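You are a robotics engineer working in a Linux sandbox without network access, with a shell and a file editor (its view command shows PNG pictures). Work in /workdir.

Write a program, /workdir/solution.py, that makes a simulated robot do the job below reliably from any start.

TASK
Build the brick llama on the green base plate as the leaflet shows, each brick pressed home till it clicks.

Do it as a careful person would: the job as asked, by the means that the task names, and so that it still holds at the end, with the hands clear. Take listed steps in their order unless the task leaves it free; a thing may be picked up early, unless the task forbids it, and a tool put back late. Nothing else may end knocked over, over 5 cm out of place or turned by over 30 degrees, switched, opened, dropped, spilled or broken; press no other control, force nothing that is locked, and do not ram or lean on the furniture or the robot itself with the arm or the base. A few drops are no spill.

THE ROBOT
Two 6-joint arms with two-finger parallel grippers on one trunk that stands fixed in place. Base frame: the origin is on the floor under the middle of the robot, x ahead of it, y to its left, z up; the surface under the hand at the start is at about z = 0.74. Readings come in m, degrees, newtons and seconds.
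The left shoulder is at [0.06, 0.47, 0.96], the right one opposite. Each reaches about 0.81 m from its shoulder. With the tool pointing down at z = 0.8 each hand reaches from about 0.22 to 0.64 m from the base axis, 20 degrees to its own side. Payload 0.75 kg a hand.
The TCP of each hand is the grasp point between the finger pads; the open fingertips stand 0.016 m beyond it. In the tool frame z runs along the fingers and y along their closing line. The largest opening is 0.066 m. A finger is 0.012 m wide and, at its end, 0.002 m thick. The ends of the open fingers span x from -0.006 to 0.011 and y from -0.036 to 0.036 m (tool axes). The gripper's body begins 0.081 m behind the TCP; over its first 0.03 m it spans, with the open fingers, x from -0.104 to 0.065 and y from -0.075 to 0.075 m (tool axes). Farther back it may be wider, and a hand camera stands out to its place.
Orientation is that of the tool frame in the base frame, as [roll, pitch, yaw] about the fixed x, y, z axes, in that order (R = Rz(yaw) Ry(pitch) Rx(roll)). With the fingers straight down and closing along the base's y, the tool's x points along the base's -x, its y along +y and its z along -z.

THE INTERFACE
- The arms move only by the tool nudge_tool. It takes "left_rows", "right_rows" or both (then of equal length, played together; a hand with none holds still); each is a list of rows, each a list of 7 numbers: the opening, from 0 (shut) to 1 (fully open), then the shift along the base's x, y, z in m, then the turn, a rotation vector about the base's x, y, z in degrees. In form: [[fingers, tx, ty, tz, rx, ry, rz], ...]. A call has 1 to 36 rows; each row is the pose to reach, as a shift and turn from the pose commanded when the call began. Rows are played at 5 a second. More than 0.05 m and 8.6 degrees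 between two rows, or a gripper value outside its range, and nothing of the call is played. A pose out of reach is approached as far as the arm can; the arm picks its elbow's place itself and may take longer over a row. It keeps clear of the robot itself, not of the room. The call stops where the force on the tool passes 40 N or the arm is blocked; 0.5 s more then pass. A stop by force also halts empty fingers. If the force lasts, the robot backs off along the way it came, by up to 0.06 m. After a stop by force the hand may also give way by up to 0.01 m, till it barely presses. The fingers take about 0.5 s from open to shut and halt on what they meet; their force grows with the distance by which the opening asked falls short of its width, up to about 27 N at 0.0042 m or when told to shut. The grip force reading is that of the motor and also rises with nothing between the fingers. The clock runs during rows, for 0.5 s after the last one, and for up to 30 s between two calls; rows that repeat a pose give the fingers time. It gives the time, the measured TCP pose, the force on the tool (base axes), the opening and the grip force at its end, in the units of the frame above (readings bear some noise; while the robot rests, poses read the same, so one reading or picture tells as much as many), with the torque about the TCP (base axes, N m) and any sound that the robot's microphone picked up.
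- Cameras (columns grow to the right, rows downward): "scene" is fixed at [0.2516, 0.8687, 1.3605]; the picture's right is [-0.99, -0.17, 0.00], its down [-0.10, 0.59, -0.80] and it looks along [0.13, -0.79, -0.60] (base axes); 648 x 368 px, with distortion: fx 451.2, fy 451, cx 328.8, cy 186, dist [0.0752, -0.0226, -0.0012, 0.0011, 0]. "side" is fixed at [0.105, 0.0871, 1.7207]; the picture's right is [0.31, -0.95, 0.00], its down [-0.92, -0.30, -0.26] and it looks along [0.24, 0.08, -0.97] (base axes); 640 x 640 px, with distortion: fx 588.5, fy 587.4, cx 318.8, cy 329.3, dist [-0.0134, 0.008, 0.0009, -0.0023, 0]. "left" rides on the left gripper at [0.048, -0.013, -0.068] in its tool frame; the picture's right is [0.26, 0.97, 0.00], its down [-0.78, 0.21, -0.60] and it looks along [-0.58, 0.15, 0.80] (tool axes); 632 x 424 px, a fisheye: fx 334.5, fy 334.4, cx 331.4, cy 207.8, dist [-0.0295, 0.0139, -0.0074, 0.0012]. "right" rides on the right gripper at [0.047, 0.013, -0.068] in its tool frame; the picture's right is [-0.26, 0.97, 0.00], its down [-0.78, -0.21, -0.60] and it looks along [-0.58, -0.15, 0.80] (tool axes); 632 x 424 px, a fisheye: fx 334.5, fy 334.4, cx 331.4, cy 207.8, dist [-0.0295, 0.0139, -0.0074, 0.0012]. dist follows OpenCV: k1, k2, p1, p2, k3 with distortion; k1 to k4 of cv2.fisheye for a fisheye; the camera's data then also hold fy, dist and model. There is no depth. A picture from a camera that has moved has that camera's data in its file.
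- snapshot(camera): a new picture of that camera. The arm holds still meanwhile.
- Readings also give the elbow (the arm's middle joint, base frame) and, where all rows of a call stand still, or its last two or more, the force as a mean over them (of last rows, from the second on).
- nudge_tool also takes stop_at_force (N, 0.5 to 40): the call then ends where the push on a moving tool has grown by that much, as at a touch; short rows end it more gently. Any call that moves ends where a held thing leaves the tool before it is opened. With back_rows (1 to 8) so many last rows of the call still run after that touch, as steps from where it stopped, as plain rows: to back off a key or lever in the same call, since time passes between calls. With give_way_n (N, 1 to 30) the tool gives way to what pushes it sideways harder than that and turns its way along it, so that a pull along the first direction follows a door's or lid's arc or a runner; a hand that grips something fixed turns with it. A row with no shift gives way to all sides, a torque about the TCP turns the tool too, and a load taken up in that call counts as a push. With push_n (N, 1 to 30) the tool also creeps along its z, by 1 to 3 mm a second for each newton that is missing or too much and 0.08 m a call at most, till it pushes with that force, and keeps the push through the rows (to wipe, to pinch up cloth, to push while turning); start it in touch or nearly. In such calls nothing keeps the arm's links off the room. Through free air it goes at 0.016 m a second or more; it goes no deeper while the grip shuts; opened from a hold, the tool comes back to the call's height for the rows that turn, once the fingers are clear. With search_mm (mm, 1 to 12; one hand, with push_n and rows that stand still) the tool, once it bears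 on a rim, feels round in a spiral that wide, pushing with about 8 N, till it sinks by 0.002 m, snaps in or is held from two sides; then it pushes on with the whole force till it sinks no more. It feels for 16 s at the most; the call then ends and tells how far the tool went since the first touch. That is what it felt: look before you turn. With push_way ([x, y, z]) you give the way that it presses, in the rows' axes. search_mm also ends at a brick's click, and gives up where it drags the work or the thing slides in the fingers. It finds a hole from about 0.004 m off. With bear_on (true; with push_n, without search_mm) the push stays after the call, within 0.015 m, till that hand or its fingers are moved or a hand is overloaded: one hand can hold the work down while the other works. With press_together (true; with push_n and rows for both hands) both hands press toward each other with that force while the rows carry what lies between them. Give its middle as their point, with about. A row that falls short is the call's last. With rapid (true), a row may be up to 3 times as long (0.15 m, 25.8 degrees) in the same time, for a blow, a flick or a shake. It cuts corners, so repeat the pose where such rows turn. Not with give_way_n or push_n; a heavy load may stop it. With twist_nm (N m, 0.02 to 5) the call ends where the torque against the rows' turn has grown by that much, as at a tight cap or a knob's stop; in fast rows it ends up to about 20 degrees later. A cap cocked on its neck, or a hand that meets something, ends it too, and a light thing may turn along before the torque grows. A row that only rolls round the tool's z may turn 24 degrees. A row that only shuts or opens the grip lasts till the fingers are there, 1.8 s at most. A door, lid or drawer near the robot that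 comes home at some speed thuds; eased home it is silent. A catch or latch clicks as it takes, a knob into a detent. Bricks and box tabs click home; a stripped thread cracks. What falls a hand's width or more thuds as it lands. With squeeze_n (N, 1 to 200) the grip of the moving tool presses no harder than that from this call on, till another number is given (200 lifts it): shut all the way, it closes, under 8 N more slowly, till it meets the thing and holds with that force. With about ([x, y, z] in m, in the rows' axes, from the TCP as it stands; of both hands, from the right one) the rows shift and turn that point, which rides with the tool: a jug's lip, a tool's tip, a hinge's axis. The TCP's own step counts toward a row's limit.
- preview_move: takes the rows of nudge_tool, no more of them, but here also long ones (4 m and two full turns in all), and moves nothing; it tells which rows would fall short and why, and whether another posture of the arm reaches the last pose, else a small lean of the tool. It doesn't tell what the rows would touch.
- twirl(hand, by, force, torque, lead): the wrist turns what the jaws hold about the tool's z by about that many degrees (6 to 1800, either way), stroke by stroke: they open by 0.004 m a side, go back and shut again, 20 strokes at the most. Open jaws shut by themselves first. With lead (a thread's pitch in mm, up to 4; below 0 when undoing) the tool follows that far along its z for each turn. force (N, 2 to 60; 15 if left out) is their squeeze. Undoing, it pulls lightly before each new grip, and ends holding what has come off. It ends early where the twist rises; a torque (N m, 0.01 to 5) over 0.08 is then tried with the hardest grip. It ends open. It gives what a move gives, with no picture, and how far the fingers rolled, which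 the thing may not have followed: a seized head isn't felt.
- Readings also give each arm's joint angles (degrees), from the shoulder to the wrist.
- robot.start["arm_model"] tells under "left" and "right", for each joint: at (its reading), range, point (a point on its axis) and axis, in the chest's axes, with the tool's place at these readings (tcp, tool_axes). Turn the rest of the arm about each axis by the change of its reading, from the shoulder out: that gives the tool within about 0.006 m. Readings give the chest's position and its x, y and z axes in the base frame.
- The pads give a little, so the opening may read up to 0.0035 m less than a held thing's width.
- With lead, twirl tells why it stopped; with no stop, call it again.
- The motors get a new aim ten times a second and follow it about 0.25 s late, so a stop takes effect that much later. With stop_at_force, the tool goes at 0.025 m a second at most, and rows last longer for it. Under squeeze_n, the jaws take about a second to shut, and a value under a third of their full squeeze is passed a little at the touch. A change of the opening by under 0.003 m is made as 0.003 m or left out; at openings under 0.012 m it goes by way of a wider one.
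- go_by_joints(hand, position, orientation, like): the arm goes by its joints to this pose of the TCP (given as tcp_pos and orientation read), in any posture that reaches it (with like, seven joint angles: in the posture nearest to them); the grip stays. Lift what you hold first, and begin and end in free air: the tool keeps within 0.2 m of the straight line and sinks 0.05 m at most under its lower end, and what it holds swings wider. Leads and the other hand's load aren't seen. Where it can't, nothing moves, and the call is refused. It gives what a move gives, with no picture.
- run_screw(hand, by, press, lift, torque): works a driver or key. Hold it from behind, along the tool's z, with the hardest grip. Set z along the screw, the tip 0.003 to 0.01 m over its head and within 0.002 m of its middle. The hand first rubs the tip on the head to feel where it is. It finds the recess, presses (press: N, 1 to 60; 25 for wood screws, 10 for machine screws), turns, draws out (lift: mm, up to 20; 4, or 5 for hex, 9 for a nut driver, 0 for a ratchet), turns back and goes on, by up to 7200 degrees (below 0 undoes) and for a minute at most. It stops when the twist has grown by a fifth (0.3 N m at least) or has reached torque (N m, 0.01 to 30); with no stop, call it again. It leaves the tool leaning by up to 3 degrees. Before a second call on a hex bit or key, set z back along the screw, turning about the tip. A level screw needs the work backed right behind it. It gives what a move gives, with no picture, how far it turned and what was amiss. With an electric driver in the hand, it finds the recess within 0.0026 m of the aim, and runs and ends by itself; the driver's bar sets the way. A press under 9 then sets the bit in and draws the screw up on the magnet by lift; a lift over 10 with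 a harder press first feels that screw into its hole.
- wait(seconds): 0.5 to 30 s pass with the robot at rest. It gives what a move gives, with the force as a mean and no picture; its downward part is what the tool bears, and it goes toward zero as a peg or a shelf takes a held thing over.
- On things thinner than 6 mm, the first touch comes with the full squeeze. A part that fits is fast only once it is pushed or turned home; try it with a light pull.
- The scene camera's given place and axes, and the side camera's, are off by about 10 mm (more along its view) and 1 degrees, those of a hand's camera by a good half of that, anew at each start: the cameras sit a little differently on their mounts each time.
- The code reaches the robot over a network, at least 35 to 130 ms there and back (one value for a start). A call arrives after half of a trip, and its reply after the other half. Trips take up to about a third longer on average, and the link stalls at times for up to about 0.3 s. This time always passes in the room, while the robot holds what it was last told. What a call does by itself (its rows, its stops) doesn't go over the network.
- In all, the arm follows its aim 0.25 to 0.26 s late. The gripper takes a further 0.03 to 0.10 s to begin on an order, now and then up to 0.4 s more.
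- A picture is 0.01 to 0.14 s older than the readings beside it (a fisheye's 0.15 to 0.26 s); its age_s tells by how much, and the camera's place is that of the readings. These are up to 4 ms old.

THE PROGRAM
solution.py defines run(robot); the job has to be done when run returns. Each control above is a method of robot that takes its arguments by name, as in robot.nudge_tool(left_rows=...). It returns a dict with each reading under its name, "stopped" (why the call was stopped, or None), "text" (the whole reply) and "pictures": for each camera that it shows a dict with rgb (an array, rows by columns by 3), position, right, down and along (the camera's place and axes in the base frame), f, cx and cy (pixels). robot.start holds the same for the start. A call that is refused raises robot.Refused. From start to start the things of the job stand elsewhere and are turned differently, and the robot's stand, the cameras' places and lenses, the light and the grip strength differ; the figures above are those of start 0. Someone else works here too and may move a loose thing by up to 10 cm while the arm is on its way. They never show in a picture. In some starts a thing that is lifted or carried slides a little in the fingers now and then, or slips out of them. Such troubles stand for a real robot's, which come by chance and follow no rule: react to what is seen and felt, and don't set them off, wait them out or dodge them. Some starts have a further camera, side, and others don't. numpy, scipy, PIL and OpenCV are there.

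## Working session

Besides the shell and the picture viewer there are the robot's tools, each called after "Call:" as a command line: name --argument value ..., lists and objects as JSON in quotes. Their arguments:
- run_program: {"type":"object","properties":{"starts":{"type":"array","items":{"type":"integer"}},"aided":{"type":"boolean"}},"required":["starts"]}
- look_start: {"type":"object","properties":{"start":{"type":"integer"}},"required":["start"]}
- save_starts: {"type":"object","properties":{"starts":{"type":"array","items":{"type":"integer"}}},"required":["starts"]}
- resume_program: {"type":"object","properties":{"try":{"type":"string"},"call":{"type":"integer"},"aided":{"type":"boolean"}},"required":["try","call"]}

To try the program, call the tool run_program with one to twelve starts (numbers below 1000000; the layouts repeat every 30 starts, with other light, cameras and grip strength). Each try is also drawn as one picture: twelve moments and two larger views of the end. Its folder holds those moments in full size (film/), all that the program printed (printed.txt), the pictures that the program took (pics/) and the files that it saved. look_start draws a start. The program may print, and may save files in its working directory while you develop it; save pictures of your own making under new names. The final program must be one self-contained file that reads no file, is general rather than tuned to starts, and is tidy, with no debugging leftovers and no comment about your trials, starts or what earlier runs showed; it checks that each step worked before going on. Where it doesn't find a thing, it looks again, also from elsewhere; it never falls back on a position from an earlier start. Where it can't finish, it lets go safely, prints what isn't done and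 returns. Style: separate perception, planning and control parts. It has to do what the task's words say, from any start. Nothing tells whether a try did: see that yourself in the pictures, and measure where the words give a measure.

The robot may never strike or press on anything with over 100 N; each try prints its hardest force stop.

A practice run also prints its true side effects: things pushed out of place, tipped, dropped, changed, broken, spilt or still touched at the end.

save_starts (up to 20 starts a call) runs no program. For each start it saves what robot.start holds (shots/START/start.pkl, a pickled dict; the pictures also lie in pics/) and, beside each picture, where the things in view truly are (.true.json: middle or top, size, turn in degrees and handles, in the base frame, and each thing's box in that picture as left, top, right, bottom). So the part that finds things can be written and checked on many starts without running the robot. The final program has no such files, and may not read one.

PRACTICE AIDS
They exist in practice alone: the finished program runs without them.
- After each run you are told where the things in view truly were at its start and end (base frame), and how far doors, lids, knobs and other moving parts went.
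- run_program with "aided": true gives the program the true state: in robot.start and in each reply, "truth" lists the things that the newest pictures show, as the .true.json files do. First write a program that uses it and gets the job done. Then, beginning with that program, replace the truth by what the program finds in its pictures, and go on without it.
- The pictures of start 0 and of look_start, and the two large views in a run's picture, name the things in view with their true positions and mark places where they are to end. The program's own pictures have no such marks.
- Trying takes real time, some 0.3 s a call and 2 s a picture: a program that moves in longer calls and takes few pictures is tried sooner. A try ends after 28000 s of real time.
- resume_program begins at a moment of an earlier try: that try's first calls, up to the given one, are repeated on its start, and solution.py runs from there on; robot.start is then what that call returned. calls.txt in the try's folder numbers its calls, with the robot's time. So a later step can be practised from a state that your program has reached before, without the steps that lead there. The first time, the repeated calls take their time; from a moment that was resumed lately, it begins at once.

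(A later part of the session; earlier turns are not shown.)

```bash
cd /workdir && cat src/e_calibrate.py src/f_scene.py src/h_arm.py
```

```text
class Eye:
    """Where an arm's tool and camera truly are, given the angles that its motors read."""

    def __init__(self, kinematics, mount):
        self.kinematics = kinematics
        self.mount = mount
        self.errors = np.zeros(12)

    @property
    def offsets(self):
        return self.errors[:6]

    def tool(self, angles):
        return self.kinematics.tool(angles + self.offsets)

    def camera(self, angles):
        return self.tool(angles) @ self.mount @ pose(self.errors[6:9], self.errors[9:])


@dataclass(eq=False)
class Shot:
    """A picture with the arm's readings, and the things found in it."""

    eye: Eye
    angles: np.ndarray
    picture: Picture
    things: list = field(default_factory=list)

    def correct(self):
        """Moves the picture and its things to where the eye's present errors put them."""
        change = self.eye.camera(self.angles) @ inv(self.picture.eye)
        self.picture.eye = change @ self.picture.eye
        self.picture.blockers = [planes @ inv(change) for planes in self.picture.blockers]
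        for thing in self.things:
            thing.place = change @ thing.place


def landmarks_of(shots):
    """Groups the clear findings of the shots by thing, as lists of (number of the shot, thing, its place)."""
    findings = [(k, t) for k, shot in enumerate(shots) for t in shot.things if t.evidence > 15 and t.quality > 0.45]
    groups = []
    for k, thing in sorted(findings, key=lambda finding: -finding[1].evidence):
        options = []
        for group in groups:
            _, first, there = group[0]
            if first.kind == thing.kind and all(k != other for other, _, _ in group):
                place = thing.kind.shape.turned_like(thing.place, there)
                step = difference(there, place)
                options.append((norm(step[:2]) / (35 * MM) + abs(step[5]) / (25 * DEG), group, place))
        misfit, group, place = min(options, key=lambda option: option[0], default=(2, None, None))
        if misfit < 1:
            group.append((k, thing, place))
        else:
            groups.append([(k, thing, thing.place)])
    return groups


def calibrate(shots):
    """Finds the joint and mount errors with which all shots show the same things, lying on the board."""
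    eyes = list(dict.fromkeys(shot.eye for shot in shots))
    groups = landmarks_of(shots)
    if not groups:
        return np.inf
    sightings = [(k, n, thing.kind.shape.box[[0, 3, 5, 6]], place)
                 for n, group in enumerate(groups) for k, thing, place in group]
    which_shot, which_group, corners = (np.array([sighting[i] for sighting in sightings]) for i in range(3))
    rays = unit(np.array([apply(inv(shots[k].picture.eye) @ place, box) for k, _, box, place in sightings]))
    error_size = np.tile(np.repeat([2 * DEG, 0.7 * MM, 0.3 * DEG], [6, 3, 3]), len(eyes))
    count = len(error_size)

    def misfit(values, width):
        for eye, errors in zip(eyes, values[:count].reshape(-1, 12)):
            eye.errors = errors
        marks = values[count:].reshape(-1, 6)
        turns = Rotation.from_euler("xyz", marks[:, 3:]).as_matrix()
        points = corners @ turns[which_group].transpose(0, 2, 1) + marks[which_group, None, :3]
        cameras = np.array([inv(shot.eye.camera(shot.angles)) for shot in shots])
        seen = (unit(apply(cameras[which_shot], points)) - rays).reshape(len(rays), -1) / 0.002
        lying = (marks[:, 2:5] - [BOARD_Z, 0, 0]) / [0.4 * MM, 0.5 * DEG, 0.5 * DEG]
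        softened = [part / np.sqrt(1 + (norm(part)[:, None] / width) ** 2) for part in (seen, lying)]
        return np.r_[softened[0].ravel(), softened[1].ravel(), values[:count] / error_size]

    values = np.r_[np.concatenate([eye.errors for eye in eyes]),
                   np.ravel([(*group[0][2][:2, 3], BOARD_Z, 0, 0, yaw_of(group[0][2])) for group in groups])]
    for width in (100, 15, 4):
        values = least_squares(misfit, values, x_scale=0.01, max_nfev=8, args=(width,)).x
    rest = misfit(values, np.inf)[:rays.size].reshape(len(rays), -1)
    for shot in shots:
        shot.correct()
    return np.median(norm(rest))


CLOTH_Z = 0.784
BULKY_Z = 0.820


def board_planes(points):
    """Upright planes round points that are given by x and y."""
    return np.insert(hull_planes(points), 2, 0, axis=1)


class Scene:
    """What is known of the table: the loose bricks, the plate with what is built on it, the board, the leaflet."""

    CELL = 4 * MM

    def __init__(self):
        self.loose = []
        self.built = []
        self.plate = None
        self.plate_seen = False
        self.board = board_planes(grid(*AREA.T))
        self.leaflet_x = 0.62
        self.heights = np.full((1, 1), BULKY_Z)

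    @property
    def to_do(self):
        return LLAMA[len(self.built):]

    def missing(self):
        """The kinds of brick of which fewer are known than are still needed."""
        return list(Counter(step.kind for step in self.to_do) - Counter(thing.kind for thing in self.loose))

    def model(self, built=None):
        """The plate and the bricks on it, as shapes with their poses."""
        parts = [] if self.plate is None else model_parts(self.built if built is None else built)
        return [(shape, self.plate @ place) for shape, place in parts]

    def on_board(self, points, margin):
        return outside(points * [1, 1, 0], self.board) < -margin

    def height_under(self, points):
        """How high the things beside the board may stand under these points."""
        cells = np.clip(((points[:, :2] - AREA[0]) / self.CELL).astype(int), 0, np.array(self.heights.shape) - 1)
        return self.heights[tuple(cells.T)]

    def map_table(self, pictures):
        """Finds the blue board, the leaflet's foot where the board passes out of sight, and bulky bystanders."""
        xs, ys = (np.arange(low, high + 0.05, self.CELL) for low, high in AREA.T)
        cells = grid(xs, ys, [BOARD_Z])
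        seen, blue, bulky, cloth = np.zeros((4, len(cells)), bool)
        for picture in pictures:
            rgb = sample(picture.image, picture.project(cells))
            clear = picture.shows(cells) & (norm(cells - picture.eye[:3, 3]) < 0.45)
            blue |= clear & (norm(hue_of(rgb) - picture.cast) < 0.14)
            colours = picture.colours(rgb)
            bulky |= clear & np.isin(colours, ("board", "yellow", "green"))
            cloth |= clear & (colours == "teal")
            seen |= clear

        def blobs(mask, size):
            return cv2.morphologyEx(mask.reshape(len(xs), -1).astype(np.uint8), cv2.MORPH_OPEN, np.ones((size, size)))

        count, labels = cv2.connectedComponents(blobs(blue, 3), connectivity=4)
        if count < 2:
            return
        board = labels == 1 + np.bincount(labels.ravel())[1:].argmax()
        columns = board[:, board.sum(0) > 0.5 * board.sum(0).max()]
        self.leaflet_x = xs[-1] - np.median(columns[::-1].argmax(0)) * self.CELL
        front = cells[board.ravel() & (cells[:, 0] < self.leaflet_x), :2]
        self.board = board_planes(front)
        beside = ~self.on_board(cells, -20 * MM) & (cells[:, 0] < self.leaflet_x)
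        high = cv2.dilate(blobs(bulky & beside, 8), np.ones((9, 9)))
        low = cv2.dilate(blobs((cloth | ~seen) & beside, 6), np.ones((19, 19))) & beside.reshape(high.shape)
        self.heights = np.select([high > 0, low > 0], [BULKY_Z, CLOTH_Z], BOARD_Z)

    def gap_to_model(self, thing):
        """How far the inside of a brick is from the plate and the llama; negative where they would overlap."""
        filling = apply(thing.place, thing.kind.shape.filling)
        return min((outside(apply(inv(place), filling), shape.planes).min() for shape, place in self.model()), default=1)

    def lies_on_model(self, thing):
        return thing.middle[2] > BOARD_Z + 10 * MM + PLATE_HEIGHT / 2 and self.gap_to_model(thing) < 10 * MM

    def plausible(self, thing):
        return (thing.quality > 0.4 and thing.evidence > 18 and thing.view > 0.12 and thing.middle[2] > TABLE_Z
                and AREA[0, 0] < thing.middle[0] < self.leaflet_x and self.gap_to_model(thing) > -1 * MM)

    def masked(self, picture):
        """The picture with the plate and the bricks on it counted as in the way."""
        return picture.behind(shape.planes @ inv(place) for shape, place in self.model())

    def learn(self, picture, found):
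        """Takes in and gives back the bricks of a picture; drops known ones that it plainly shows to be gone."""
        for old in list(self.loose):
            filling = apply(old.place, old.kind.shape.filling)
            others = [t.kind.shape.planes @ inv(t.place) for t in self.loose if not t.overlaps(old)]
            if picture.shows(filling).mean() > 0.5 and norm(old.middle - picture.eye[:3, 3]) < 0.3:
                again = refined(picture, fitted(picture, old.kind, old.place))
                found = found + [again]
                if again.quality < 0.2 and again.view > 0.4 and picture.behind(others).shows(filling).mean() > 0.7:
                    self.loose.remove(old)
        new = apart(filter(self.plausible, found), lambda thing: thing.evidence)
        self.loose = apart(new + self.loose, lambda t: t.evidence * t.view * (1 if t in new else 0.7))
        return new

    def look_over(self, picture, centre, radius, fallen=()):
        """Learns the bricks in a square of the table; the kinds under fallen may lie on a side or on the llama."""
        picture = self.masked(picture)
        kinds = list({step.kind: None for step in self.to_do})
        found = find_things(picture, kinds, centre, radius, fallen)
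        if fallen and self.plate is not None and norm(self.plate[:2, 3] - centre[:2]) < radius + 0.05:
            for layer in range(self.built[-1].layer + 2 if self.built else 1):
                floor = self.plate[2, 3] + PLATE_HEIGHT + STUD_HEIGHT + layer * BRICK_HEIGHT
                found += filter(self.lies_on_model, find_things(picture, fallen, self.plate[:3, 3], 0.11, fallen, floor))
        return self.learn(picture, found)

    def locate_plate(self, pictures, guesses):
        """Finds the plate near one of the guesses; tells whether it did."""
        fit = find_model(pictures, self.built, guesses)
        if fit.quality() > 0.4 and fit.evidence() > 30:
            self.plate, self.plate_seen = fit.place, True
            return True
        return False

    def track_plate(self, picture):
        """Follows the plate in a close picture; tells whether it is still there. A mere glimpse counts for little."""
        outline = model_outline(self.built)
        glimpse = len(picture.visible(outline, self.plate).points) < 100
        if glimpse:
            fit = fit_outline([(picture, outline)], self.plate, spread(0.7, 0.5, 0.2, 0.4), (3, 2, 2))
        else:
            fit = fit_model(picture, self.built, self.plate)
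        if fit.quality() > 0.35:
            self.plate = fit.place
        return glimpse or fit.quality() > 0.35

    def search_plate(self, picture):
        """Looks for the plate all over a picture; tells whether it was found."""
        overhead = Overhead(picture, np.maximum(picture.eye[:2, 3] - 0.25, AREA[0]),
                            np.minimum(picture.eye[:2, 3] + 0.25, AREA[1]), BOARD_Z)
        green = overhead.clear & (picture.colours(overhead.image) == PLATE.colour)
        green[int((self.leaflet_x - overhead.low[0]) / MM):] = False
        if green.sum() < 1500:
            return False
        middle = overhead.low + np.median(np.argwhere(green), 0) * MM
        matches = overhead.search(PLATE.shape, middle, 60 * MM)[:2]
        return self.locate_plate([picture], [place @ turn for _, place in matches for turn in PLATE.shape.alike()])

    def absent(self, picture):
        """The steps whose bricks a picture of the llama ought to show and does not."""
        fit = find_model([picture], self.built, [self.plate])
        parts = [fit.seen.owners == number + 1 for number in range(len(self.built))]
        return [step for step, part in zip(self.built, parts) if part.sum() > 30 and fit.quality(part) < 0.2]


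# =============================================================================
# Control
# =============================================================================

class Mishap(Exception):
    """Something did not go as planned; the scene has to be looked at again."""


def sag(angles):
    """How far the arm's weight pulls each joint beyond its motor's aim."""
    upper, fore = np.cos(angles[1]), np.cos(angles[1] + angles[2])
    return np.array([0, 0.96 * upper + 0.87 * fore, 0.3 * fore, 0, 0, 0]) * DEG


def slop(angles):
    """How far friction keeps each joint behind while it turns."""
    return np.array([0.12, 0.32, 0.34, 0.14, 0.12, 0.16]) * DEG + sag(angles) * [0, 0.58, 0, 0, 0, 0]


class Arm:
    """One arm with its camera. It moves to true poses in spite of its joints' sag, slop and offsets."""

    STILL = np.array([0.02, 0.03, 0.03, 0.08, 0.05, 0.1]) * DEG
    RUN_IN = np.array([0.5, 0.7, 0.7, 1.0, 1.0, 1.0]) * DEG
    DEAD_ZONE = np.array([0, 0.8, 0.2, 0, 0, 0]) * DEG
    STIFFNESS = np.array([5.3, 4.3, 9.0, 2.0, 2.0, 2.0]) / DEG

    def __init__(self, robot, side):
        self.robot, self.side = robot, side
        self.kinematics = Kinematics(robot.start, side)
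        self.read(robot.start)
        self.nominal = inv(self.kinematics.tool(self.angles)) @ camera_pose(robot.start["pictures"][side])
        self.eye = Eye(self.kinematics, self.nominal)
        self.aim = self.angles - 0.75 * sag(self.angles)
        self.landings = 0
        self.opening = FULL_GAP
        self.sounds = []

    def read(self, reply):
        turn = Rotation.from_euler("xyz", reply[f"{self.side}_orientation"], degrees=True).as_matrix()
        self.angles = self.kinematics.angles(pose(reply[f"{self.side}_tcp_pos"], turn))
        self.gap = reply[f"{self.side}_finger_gap"]
        self.force = np.array(reply[f"{self.side}_ft_force"])
        self.reply = reply

    def call(self, control, **arguments):
        """Calls a control of the robot and notes what was heard."""
        reply = control(**arguments)
        self.sounds += re.findall("click|pop", " ".join(re.findall("heard: (.*)", reply["text"])))
        return reply

    @property
    def tool(self):
        return self.eye.tool(self.angles)

    def snapshot(self):
        return self.call(self.robot.snapshot, camera=self.side)["pictures"][self.side]

    def picture(self, data, angles, gap):
        tool = self.eye.tool(angles)
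        return Picture(data, self.eye.camera(angles), [solid @ inv(tool) for solid in finger_solids(gap)])

    def look(self):
        return self.picture(self.snapshot(), self.angles, self.gap)

    def foresee(self, tool):
        """A stand-in for a picture from that tool pose, which tells what would be in sight."""
        return self.picture(self.robot.start["pictures"][self.side], self.kinematics.angles(tool) - self.eye.offsets, self.gap)

    def play(self, aims):
        """Sends the motors' aims through these joint angles."""
        before = previous = self.kinematics.tool(self.aim)
        poses = []
        for a, b in zip([self.aim, *aims], aims):
            goal = self.kinematics.tool(b)
            count = strides(previous, goal, 0.045, 8 * DEG)
            poses += [self.kinematics.tool(a + (b - a) * (k + 1) / count) for k in range(count)]
            previous = goal
        for first in range(0, len(poses), 36):
            batch = poses[first:first + 36]
            self.send([[self.opening / FULL_GAP, *(p - before)[:3, 3], *rotvec(p[:3, :3] @ before[:3, :3].T) / DEG]
                       for p in batch], batch[-1])
            before = batch[-1]
        self.aim = aims[-1]

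    def send(self, rows, goal):
        """Plays rows that end at the goal. If the arm stops or falls short, its aim is taken from its readings."""
        try:
            self.read(self.call(self.robot.nudge_tool, **{f"{self.side}_rows": rows}))
        except self.robot.Refused as refusal:
            trouble = str(refusal)
        else:
            trouble = self.reply["stopped"]
            if "out of reach" in self.reply["text"]:
                self.landings = 0
                if strides(goal, self.kinematics.tool(self.angles - sag(self.angles)), 15 * MM, 3 * DEG) > 1:
                    trouble = trouble or "the pose is out of reach"
        if trouble:
            self.aim, self.landings = self.angles - 0.5 * sag(self.angles), 0
            raise Mishap(f"the {self.side} arm did not get there: {trouble}")

    def lead(self, path):
        """Motor aims for a path of true joint angles: each joint is led by its slop, taken up before it turns."""
        aims, here = [], self.angles
        side = np.clip((self.aim + sag(here) - here) / slop(here), -1, 1)
        for goal in np.array(path) - self.eye.offsets:
            moves = abs(goal - here) > self.STILL
            new_side = np.where(moves, np.sign(goal - here), side)
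            if (abs(new_side - side) > 1)[1:3].any():
                aims.append(here - sag(here) + new_side * slop(here))
            here, side = np.where(moves, goal, here), new_side
            aims.append(here - sag(here) + side * slop(here))
        return aims

    def follow(self, path, ease=(0.45, 0.15, 0, 0)):
        """Moves through true joint angles, slowing toward the last."""
        before = path[-2] if len(path) > 1 else self.angles + self.eye.offsets
        self.play(self.lead([*path[:-1], *(path[-1] + share * (before - path[-1]) for share in ease)]))

    def straight(self, goal, stride=0.015):
        self.follow(self.kinematics.line(self.tool, goal, stride))

    def land(self, goal, origin, touching=False):
        """Comes to the goal from the shift origin, with a slight turn that keeps every joint sliding to the end.

        In free air, what is left to go then tells where the motors truly aim.
        """
        angles = self.kinematics.angles(goal)
        turns = grid(*[np.array([-1.2, -0.7, -0.35, 0.35, 0.7, 1.2]) * DEG] * 3)
        runs = np.c_[np.tile(-origin, (len(turns), 1)), turns] @ np.linalg.inv(self.kinematics.jacobian(angles)).T
        unfit = (np.log(abs(runs) / self.RUN_IN + 1e-9) ** 2).sum(1) + 100 * (runs[:, 1] < 0)
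        run = runs[unfit.argmin()]
        path = self.kinematics.line(self.tool, self.kinematics.tool(angles - run), 0.012)
        self.follow([*path, path[-1], angles], (1, 0.9, 0.7, 0.45, 0.2, 0, 0))
        if not touching:
            self.landings += 1
            gain = max(1 / self.landings, 0.4)
            self.aim = self.aim + gain * np.clip(self.angles + self.eye.offsets - angles, -gain * 2 * DEG, gain * 2 * DEG)

    def grip(self, opening, rows=3):
        self.opening = min(opening, FULL_GAP)
        self.play([self.aim] * rows)

    def press(self, force, point, rows=5):
        """Winds each joint up by just what makes the tool bear with that force on that point."""
        wrench = np.r_[force, np.cross(point - self.tool[:3, 3], force)]
        torques = wrench @ self.kinematics.jacobian(self.angles + self.eye.offsets)
        aim = self.angles - sag(self.angles) + torques / self.STIFFNESS + self.DEAD_ZONE * np.sign(torques)
        with suppress(Mishap):
            self.play([*np.linspace(self.aim, aim, rows + 1)[1:], aim, aim])

    def relax(self):
        """Takes all the wind-up out of the joints, without moving them."""
        aim = self.angles - sag(self.angles)
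        self.play([*np.linspace(self.aim, aim, 3)[1:], aim])
```

```bash
cd /workdir && cat src/g_plan.py
```

```text
# =============================================================================
# Planning
# =============================================================================

LEAFLET_SLOPE = 60 * DEG
TRUNK_X = 0.165
TIP_HEIGHT = 8.5 * MM
PICK_HOVER = 60 * MM
PLACE_HOVER = 40 * MM
PICK_SLACK = 1 * MM
PRESS_SLACK = 10 * MM
LEANS = np.array([0, 8, -8, 16, -16, 24, -24, 30, -30, 35, -35, 40, -40, 44, 48]) * DEG


class Room:
    """What the hand has to keep off: the trunk, the table, the leaflet, bricks and what stands beside the board."""

    def __init__(self, scene, without=(), built=None, model=True):
        self.scene = scene
        parts = [(thing.kind.shape, thing.place) for thing in scene.loose if thing not in without]
        parts += scene.model(built) if model else []
        self.frames = np.array([inv(place @ pose(shape.box.mean(0))) for shape, place in parts]).reshape(-1, 4, 4)
        self.halves = np.array([np.ptp(shape.box, axis=0) / 2 for shape, _ in parts]).reshape(-1, 1, 3)

    def distance(self, points):
        """How far points are from the nearest brick or the leaflet."""
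        beyond = abs(apply(self.frames, points)) - self.halves
        bricks = (norm(np.maximum(beyond, 0)) + np.minimum(beyond.max(-1), 0)).min(0, initial=1)
        leaflet = (points - [self.scene.leaflet_x, 0, BOARD_Z]) @ [-np.sin(LEAFLET_SLOPE), 0, np.cos(LEAFLET_SLOPE)]
        return np.minimum(bricks, leaflet)

    def clearance(self, kinematics, tool, gap, load=None):
        """The room left around the hand, the forearm and the points of a load, given in the tool frame."""
        local, margins = hand_points(round(gap, 3))
        forearm = np.linspace(kinematics.wrist(tool), kinematics.elbow(kinematics.angles(tool)), 10)
        points, margins = np.r_[apply(tool, local), forearm], np.r_[margins, np.full(10, 0.05)]
        ground = np.where(self.scene.on_board(points, -3 * MM), BOARD_Z, TABLE_Z)
        floor = np.where(margins > 5 * MM, self.scene.height_under(points), ground)
        room = (np.minimum(self.distance(points), points[:, 2] - floor) - margins).min()
        room = min(room, points[:-10, 0].min() - TRUNK_X)
        if load is not None:
            carried = apply(tool, load)
            room = min(room, self.distance(carried).min(), carried[:, 2].min() - BOARD_Z)
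        return room

    def opening(self, kinematics, tools, width):
        """The widest of some finger gaps round a brick that keeps the hand clear at these poses, or None."""
        for side, needed in ((10, 6), (7, 4), (5, 2.5), (3.5, 1.5)):
            gap = min(width + 2 * side * MM, FULL_GAP)
            if all(self.clearance(kinematics, tool, gap) > needed * MM for tool in tools):
                return gap
        return None

    def route(self, kinematics, start, goal, gap, load=None):
        """Joint angles from one tool pose to another, over the lowest of some heights that is clear."""
        def lifted(tool, z):
            high = raised(tool, max(z - tool[2, 3], 0))
            inward = unit((kinematics.shoulder - kinematics.wrist(high)) * [1, 1, 0])
            while kinematics.slack(high) < 0:
                high = shifted(high, 5 * MM * inward)
            return high

        needed = min(22 * MM, *(self.clearance(kinematics, end, gap, load) - 3 * MM for end in (start, goal)))
        best = -np.inf, None
        for z in (0, *np.arange(0.82, 1.04, 0.03)):
            over = [kinematics.angles(lifted(end, z)) for end in (start, goal)]
            legs = [kinematics.line(start, kinematics.tool(over[0])), kinematics.arc(*over),
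                    kinematics.line(kinematics.tool(over[1]), goal)]
            rooms = [min(self.clearance(kinematics, kinematics.tool(a), gap, load) for a in leg) for leg in legs]
            room = min(rooms[0] - needed, rooms[1] - 22 * MM, rooms[2] - needed)
            if room > best[0] + 1 * MM:
                best = room, np.r_[legs[0], legs[0][-1:], legs[1], legs[1][-1:], legs[2]]
            if room > 0:
                break
        return best[1]


@dataclass(eq=False)
class Grasp:
    """The tool's pose in a brick's frame."""

    tool: np.ndarray
    width: float
    lean: float
    skew: float


def grasp_at(point, heading, lean, width, skew=0.0):
    """A grasp with the lower corner of the fingertips at the height of the point, and the pads centred over it."""
    axes = tool_axes(heading + skew, lean)
    tip = point + 4.5 * MM * (abs(np.sin(lean)) * UP + axes[:, 2] * [1, 1, 0])
    return Grasp(pose(tip - axes @ FINGERTIP, axes), width, lean, skew)


@lru_cache
def grasps_of(shape, held_at=0.0, widest=33 * MM):
    """The grasps of an upright brick, that many studs along its length from its middle."""
    point = np.array([held_at * PITCH, 0, TIP_HEIGHT])
    quarters = (0, 2) if held_at else range(4)
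    ways = [(quarter * np.pi / 2, 2 * shape.half[1 - quarter % 2]) for quarter in quarters]
    return [grasp_at(point, heading, lean, width) for heading, width in ways for lean in LEANS if width < widest]


def lifting_grasps(shape):
    """The grasps that are good for carrying an upright brick."""
    places = [-0.3] if shape.form == "slope" else [0, -1.5, 1.5] if shape.half[0] > 2 * PITCH else [0]
    return [grasp for held_at in places for grasp in grasps_of(shape, held_at, 50 * MM)]


def fetching_grasps(shape):
    """Grasps askew or near an end, which only serve to fetch a brick from the limit of the reach."""
    grasps = []
    for quarter in (0, 2) if shape.form == "slope" else range(4):
        along, across = shape.half[quarter % 2], shape.half[1 - quarter % 2]
        spare = 0 if shape.form in ("slope", "round") else max(along - 14 * MM, 0)
        skews = np.array([-45, -30, -15, 15, 30] if shape.form == "round" else [-20, -10, 0, 10, 20]) * DEG
        for skew, lean in grid(skews, LEANS[abs(LEANS) > 20 * DEG]) if across < 25 * MM else ():
            point = rot((0, 0, quarter * np.pi / 2))[:, 0] * -spare * np.sign(lean) + TIP_HEIGHT * UP
            point[0] -= 0.3 * PITCH * (shape.form == "slope")
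            width = 2 * across if shape.form == "round" else 2 * across / np.cos(skew) + 20 * MM * abs(np.tan(skew))
            grasps.append(grasp_at(point, quarter * np.pi / 2, lean, width, skew))
    return grasps


def turnovers(brick):
    """Ways to roll a fallen brick toward upright between the fingers, as (grasp, its turn when it is let go)."""
    shape, axes = brick.kind.shape, brick.place[:3, :3]
    tilt = tilt_of(brick.place)
    lines = [unit(np.cross(axes[:, 2], UP))] if tilt < 160 * DEG else [axes[:, 0], axes[:, 1]]
    point = np.r_[brick.middle[:2], max(brick.middle[2] - 5 * MM, BOARD_Z + 3 * MM)]
    for line in lines:
        width = np.ptp(shape.corners @ axes.T @ line)
        for sign, lean, roll in grid([1, -1], LEANS[abs(LEANS) > 20 * DEG], np.array([66, 78]) * DEG):
            heading = np.arctan2(sign * line[1], sign * line[0]) - np.pi / 2
            grasp = grasp_at(point, heading, lean, width)
            turn = tool_axes(heading, lean - roll * np.sign(lean)) @ grasp.tool[:3, :3].T @ axes
            if width < 50 * MM and tilt_of(turn) < tilt - 60 * DEG:
                yield replace(grasp, tool=inv(brick.place) @ grasp.tool), turn


def backed(tool, distance):
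    return tool @ pose(-distance * UP)


def strain(kinematics, tools, least):
    """The cost of working near the end of the reach; infinite with less than the least slack."""
    slack = kinematics.slack(tools)
    return np.where(slack < least, np.inf, (np.maximum(least + 30 * MM - slack, 0) / (20 * MM)) ** 2)


def lean_cost(grasp, pressing):
    return (grasp.lean / ((14 if pressing else 32) * DEG)) ** 2


def promising(costs, count=300):
    """Indices of finite costs from the least upward, skipping more and more of them."""
    order = np.argsort(costs, None)[:np.isfinite(costs).sum()]
    ranks = np.unique(np.geomspace(1, len(order), count).astype(int)) - 1 if len(order) else []
    return zip(*np.unravel_index(order[ranks], costs.shape))


@dataclass(eq=False)
class Move:
    """One hand takes a brick from a place to a goal: onto the llama as a step, or elsewhere on the board.

    Without a loose brick, the hand carries the plate by the brick of the step.
    """

    side: str
    brick: Thing
    place: np.ndarray
    grasp: Grasp
    goal: np.ndarray
    step: Step = None
    cost: float = 0.0


class Planner:
    """Chooses what to do next from what is known of the scene."""

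    def __init__(self, scene, arms):
        self.scene, self.arms = scene, arms
        self.site = None
        self.failures = []

    def wariness(self, side, tool):
        """A cost for doing again what has just failed."""
        return 3 * sum(side == other and norm(difference(tool, failed) / np.repeat([0.02, 0.3], 3)) < 1
                       for other, failed in self.failures)

    def can_pick(self, side, room, tool, width):
        kinematics, poses = self.arms[side], [tool, backed(tool, 15 * MM), backed(tool, PICK_HOVER)]
        return (all(kinematics.reaches(p, PICK_SLACK) for p in (*poses, raised(tool, PLACE_HOVER)))
                and room.opening(kinematics, poses, width) is not None)

    def can_place(self, side, room, tool, width, slack):
        kinematics, poses = self.arms[side], [tool, raised(tool, 12 * MM), raised(tool, PLACE_HOVER)]
        return all(kinematics.reaches(p, slack) for p in poses) and room.opening(kinematics, poses, width) is not None

    def effort(self, side, tool, slack):
        kinematics = self.arms[side]
        return float(strain(kinematics, tool, slack)) + 0.4 * (kinematics.angles(tool)[5] / (120 * DEG)) ** 2

    def ways_to_press(self, step, plate, leeway=2.5):
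        """The hands and grasps that could press the brick of a step home, as (cost, side, grasp)."""
        stand = copy.copy(self.scene)
        stand.plate = plate
        room = Room(stand, without=stand.loose, built=LLAMA[:LLAMA.index(step)])
        ways = []
        for side in self.arms:
            for grasp in grasps_of(step.kind.shape, step.held_at):
                tool = plate @ step.place @ grasp.tool
                if abs(grasp.lean) < 33 * DEG and self.can_place(side, room, tool, grasp.width, PRESS_SLACK):
                    cost = self.effort(side, tool, PRESS_SLACK) + lean_cost(grasp, True) + self.wariness(side, tool)
                    ways.append((cost, side, grasp))
        least = min((way[0] for way in ways), default=0)
        return [way for way in ways if way[0] < least + leeway]

    def ways_to_pick(self, brick, room, options, turns=None):
        """Of options (cost, side, grasp), the moves that can pick the brick up, the cheapest first."""
        moves = []
        for cost, side, grasp in options:
            for turn in turns or brick.kind.shape.alike():
                tool = brick.place @ turn @ grasp.tool
                if self.arms[side].slack(tool) > PICK_SLACK:
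                    total = cost + self.effort(side, tool, PICK_SLACK) + self.wariness(side, tool)
                    moves.append(Move(side, brick, brick.place @ turn, grasp, None, cost=total))
        return (move for move in sorted(moves, key=lambda move: move.cost)
                if self.can_pick(move.side, room, move.place @ move.grasp.tool, move.grasp.width))

    def ways_to_lift(self, brick, room):
        """The moves that can lift a brick in any way, those with a good grasp first."""
        for grasps in (lifting_grasps, fetching_grasps):
            options = [(lean_cost(grasp, False) + grasp.width / 0.05 + norm(apply(grasp.tool, FINGERTIP)[:2]) / 0.02, side, grasp)
                       for grasp in grasps(brick.kind.shape) for side in self.arms]
            found = False
            for move in self.ways_to_pick(brick, room, options, brick.kind.shape.alike()[:1]):
                found = True
                yield move
            if found:
                return

    def spots(self, shape, room, reserved):
        """Poses on the board with free room around a brick, and the cost of each."""
        points = grid(np.arange(0.26, 0.58, 0.015), np.arange(-0.3, 0.45, 0.015), [BOARD_Z])
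        poses = flat_poses(np.concatenate([np.c_[points, np.full(len(points), yaw)] for yaw in np.arange(12) * np.pi / 6]))
        poses = poses[self.scene.on_board(apply(poses, shape.box), 12 * MM).all(1)]
        edge = apply(poses, box_skin([*np.c_[-shape.half, shape.half], (5 * MM, 5 * MM)], 17 * MM)[::2])
        free = room.distance(edge.reshape(-1, 3)).reshape(len(poses), -1).min(1)
        if reserved is not None:
            free = np.minimum(free, (abs(apply(inv(reserved), edge)[..., :2]) - PLATE.shape.half).max(-1).min(1))
        return poses[free > 16 * MM], np.maximum(45 * MM - free[free > 16 * MM], 0) / (15 * MM)

    def stage(self, brick, step, lifts):
        """A move that lays a brick on a free spot from which, in its turn, one hand can press it home."""
        room, later_room = Room(self.scene, [brick]), self.room_at(step, [brick])
        poses, costs = self.spots(brick.kind.shape, room, None if step is LLAMA[0] else self.site)
        presses = self.ways_to_press(step, later_room.scene.plate, leeway=2.5)
        if not (lifts and presses and len(poses)):
            return None
        costs += norm(poses[:, :3, 3] - brick.middle) / 0.3
        costs += np.min([cost + strain(self.arms[side], poses @ turn @ grasp.tool, PICK_SLACK + 8 * MM)
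                         for cost, side, grasp in presses for turn in brick.kind.shape.alike()], 0)
        totals = np.array([costs + lift.cost + strain(self.arms[lift.side], poses @ lift.grasp.tool, PICK_SLACK + 3 * MM)
                           for lift in lifts])
        for k, n in promising(totals):
            lift, goal = lifts[k], poses[n]
            if (self.can_place(lift.side, room, goal @ lift.grasp.tool, lift.grasp.width, PICK_SLACK)
                    and any(self.ways_to_pick(Thing(brick.kind, goal), later_room, presses))):
                return replace(lift, goal=goal)
        return None

    def free_goal(self, side, grasp, shape, rest, near, without=()):
        """The nearest free pose on the board, in the attitude rest, at which a hand can let a brick go."""
        room = Room(self.scene, without)
        poses, costs = self.spots(shape, room, self.site)
        poses = poses @ rest
        costs += norm(poses[:, :3, 3] - near) / 0.1 + strain(self.arms[side], poses @ grasp.tool, PICK_SLACK + 3 * MM)
        return next((poses[n] for n in promising(costs)
                     if self.can_place(side, room, poses[n] @ grasp.tool, grasp.width, PICK_SLACK)), None)

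    def turn_over(self, brick):
        """A move that stands a fallen brick up, or rolls it from its studs onto its side."""
        shape, room = brick.kind.shape, Room(self.scene, [brick])
        options = [(self.effort(side, brick.place @ grasp.tool, PICK_SLACK) + lean_cost(grasp, False) + 8 * tilt_of(turn)
                    + self.wariness(side, brick.place @ grasp.tool), side, grasp, turn)
                   for grasp, turn in turnovers(brick) for side in self.arms]
        for cost, side, grasp, turn in sorted(options, key=lambda option: option[0]):
            if cost < np.inf and self.can_pick(side, room, brick.place @ grasp.tool, grasp.width):
                goal = self.free_goal(side, grasp, shape, shape.resting(turn), brick.middle, [brick])
                if goal is not None:
                    return Move(side, brick, brick.place, grasp, goal)
        return None

    def room_at(self, step, without):
        """The room as it will be when a step's turn has come."""
        later = copy.copy(self.scene)
        later.built = LLAMA[:LLAMA.index(step)]
        later.plate = self.site if self.site is not None and later.built else later.plate
        return Room(later, without)

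    def awkwardness(self, plates):
        """For a stack of plate poses, the cost of the hardest step that is left."""
        return np.max([np.min([lean_cost(grasp, True) + strain(arm, plates @ raised(step.place, 0.02) @ grasp.tool, PRESS_SLACK)
                               for arm in self.arms.values() for grasp in grasps_of(step.kind.shape, step.held_at)
                               if abs(grasp.lean) < 20 * DEG], 0) for step in self.scene.to_do], 0)

    def in_the_way(self, plates, brick):
        points = apply(brick.place, brick.kind.shape.filling) - plates[:, None, :3, 3]
        return (abs(points @ plates[:, :3, :2]) - PLATE.shape.half).max(-1).min(-1) < 16 * MM

    def choose_site(self):
        """A pose for the plate where building is easy and few bricks lie."""
        plates = flat_poses(grid(np.arange(0.28, 0.52, 0.015), np.arange(-0.2, 0.4, 0.015), [BOARD_Z], np.arange(24) * np.pi / 12))
        plates = plates[self.scene.on_board(apply(plates, PLATE.shape.box), 10 * MM).all(1)]
        centre = np.mean([brick.middle for brick in self.scene.loose], 0)
        costs = 3 * self.awkwardness(plates) + sum(self.in_the_way(plates, brick) for brick in self.scene.loose)
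        costs += norm(plates[:, :3, 3] - centre) / 0.15
        room = Room(self.scene, self.scene.loose, model=False)
        return next((plates[n] for n in promising(costs) if self.carry_plate(plates[n], room)), None)

    def carry_plate(self, site, room):
        """A move that takes the plate to the site by one of its top bricks."""
        built = self.scene.built or LLAMA[:1]
        tops = [s for s in built if not any(o.layer > s.layer and abs(o.middle - s.middle) < 2 for o in built)]
        for step in sorted(tops, key=lambda s: abs(s.middle - 5)):
            around = Room(self.scene, built=[other for other in built if other is not step])
            place = self.scene.plate @ step.place
            options = [(lean_cost(grasp, False) + self.effort(side, place @ grasp.tool, PICK_SLACK), side, grasp)
                       for side in self.arms for grasp in grasps_of(step.kind.shape, step.held_at)]
            for cost, side, grasp in sorted(options, key=lambda option: option[0]):
                if (cost < np.inf and self.can_place(side, room, site @ step.place @ grasp.tool, grasp.width, PICK_SLACK)
                        and self.can_pick(side, around, place @ grasp.tool, grasp.width)):
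                    return Move(side, None, place, grasp, site @ step.place, step)
        return None

    def assignment(self):
        """A loose brick for each step that is left, as far as there are any; the best known and nearest first."""
        counts, chosen = Counter(step.kind for step in self.scene.to_do), {}
        for kind, count in counts.items():
            bricks = sorted((t for t in self.scene.loose if t.kind == kind), key=lambda t: -t.evidence * t.view)[:count]
            bricks.sort(key=lambda t: min(norm(t.middle - arm.shoulder) for arm in self.arms.values()))
            chosen.update(zip((step for step in self.scene.to_do if step.kind == kind), bricks))
        return {step: chosen[step] for step in self.scene.to_do if step in chosen}

    def put_aside(self, step, bricks, unblock=True):
        """A move that stages the brick of a step or, first, a brick that is in the hand's way there."""
        brick = bricks[step]
        lifts = self.ways_to_lift(brick, Room(self.scene, [brick]))
        move = self.stage(brick, step, list(islice(lifts, 12)))
        if move or not unblock:
            return move
        for lift in islice(self.ways_to_lift(brick, Room(self.scene, bricks.values())), 6):
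            for other in bricks:
                alone = Room(self.scene, [t for t in self.scene.loose if t is not bricks[other]])
                if other is not step and not self.can_pick(lift.side, alone, lift.place @ lift.grasp.tool, lift.grasp.width):
                    move = self.put_aside(other, bricks, unblock=False)
                    if move:
                        return move
        return None

    def build_step(self, step, bricks):
        presses = self.ways_to_press(step, self.scene.plate)
        for brick in sorted((b for b in bricks.values() if b.kind == step.kind), key=lambda b: b is not bricks[step]):
            for move in self.ways_to_pick(brick, Room(self.scene, [brick]), presses):
                return replace(move, step=step, goal=self.scene.plate @ step.place)
        return self.put_aside(step, bricks)

    def face_plate(self):
        """Turns the llama's nose to the handier end of the bare plate."""
        plates = self.scene.plate @ np.array(PLATE.shape.alike())
        first = [min((way[0] for way in self.ways_to_press(LLAMA[0], plate)), default=50) for plate in plates]
        self.scene.plate = plates[np.argmin(3 * np.minimum(self.awkwardness(plates), 2) + first)]

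    def moves(self):
        """The moves that are called for, the most urgent first; None stands for one that cannot be made."""
        scene, bricks = self.scene, self.assignment()
        yield from (self.turn_over(brick) for brick in bricks.values() if not brick.upright)
        yield from (self.put_aside(step, bricks) for step in bricks if scene.lies_on_model(bricks[step]))
        if not scene.built:
            self.face_plate()
        if self.awkwardness(scene.plate[None])[0] < (2 if len(scene.built) < 2 else 4):
            self.site = None
        elif self.site is None:
            self.site = self.choose_site()
        for step in list(bricks)[1:]:
            used = [bricks[earlier] for earlier in bricks if LLAMA.index(earlier) <= LLAMA.index(step)]
            if not any(self.ways_to_lift(bricks[step], self.room_at(step, used))):
                yield self.put_aside(step, bricks)
        if self.site is not None and scene.built:
            in_the_way = [step for step in bricks if self.in_the_way(self.site[None], bricks[step])[0]]
            yield from (self.put_aside(step, bricks) for step in in_the_way)
            if not in_the_way:
                yield self.carry_plate(self.site, Room(scene, model=False))
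        if scene.to_do[0] in bricks:
            yield self.build_step(scene.to_do[0], bricks)

    def next_move(self):
        return next(filter(None, self.moves()), None)
```

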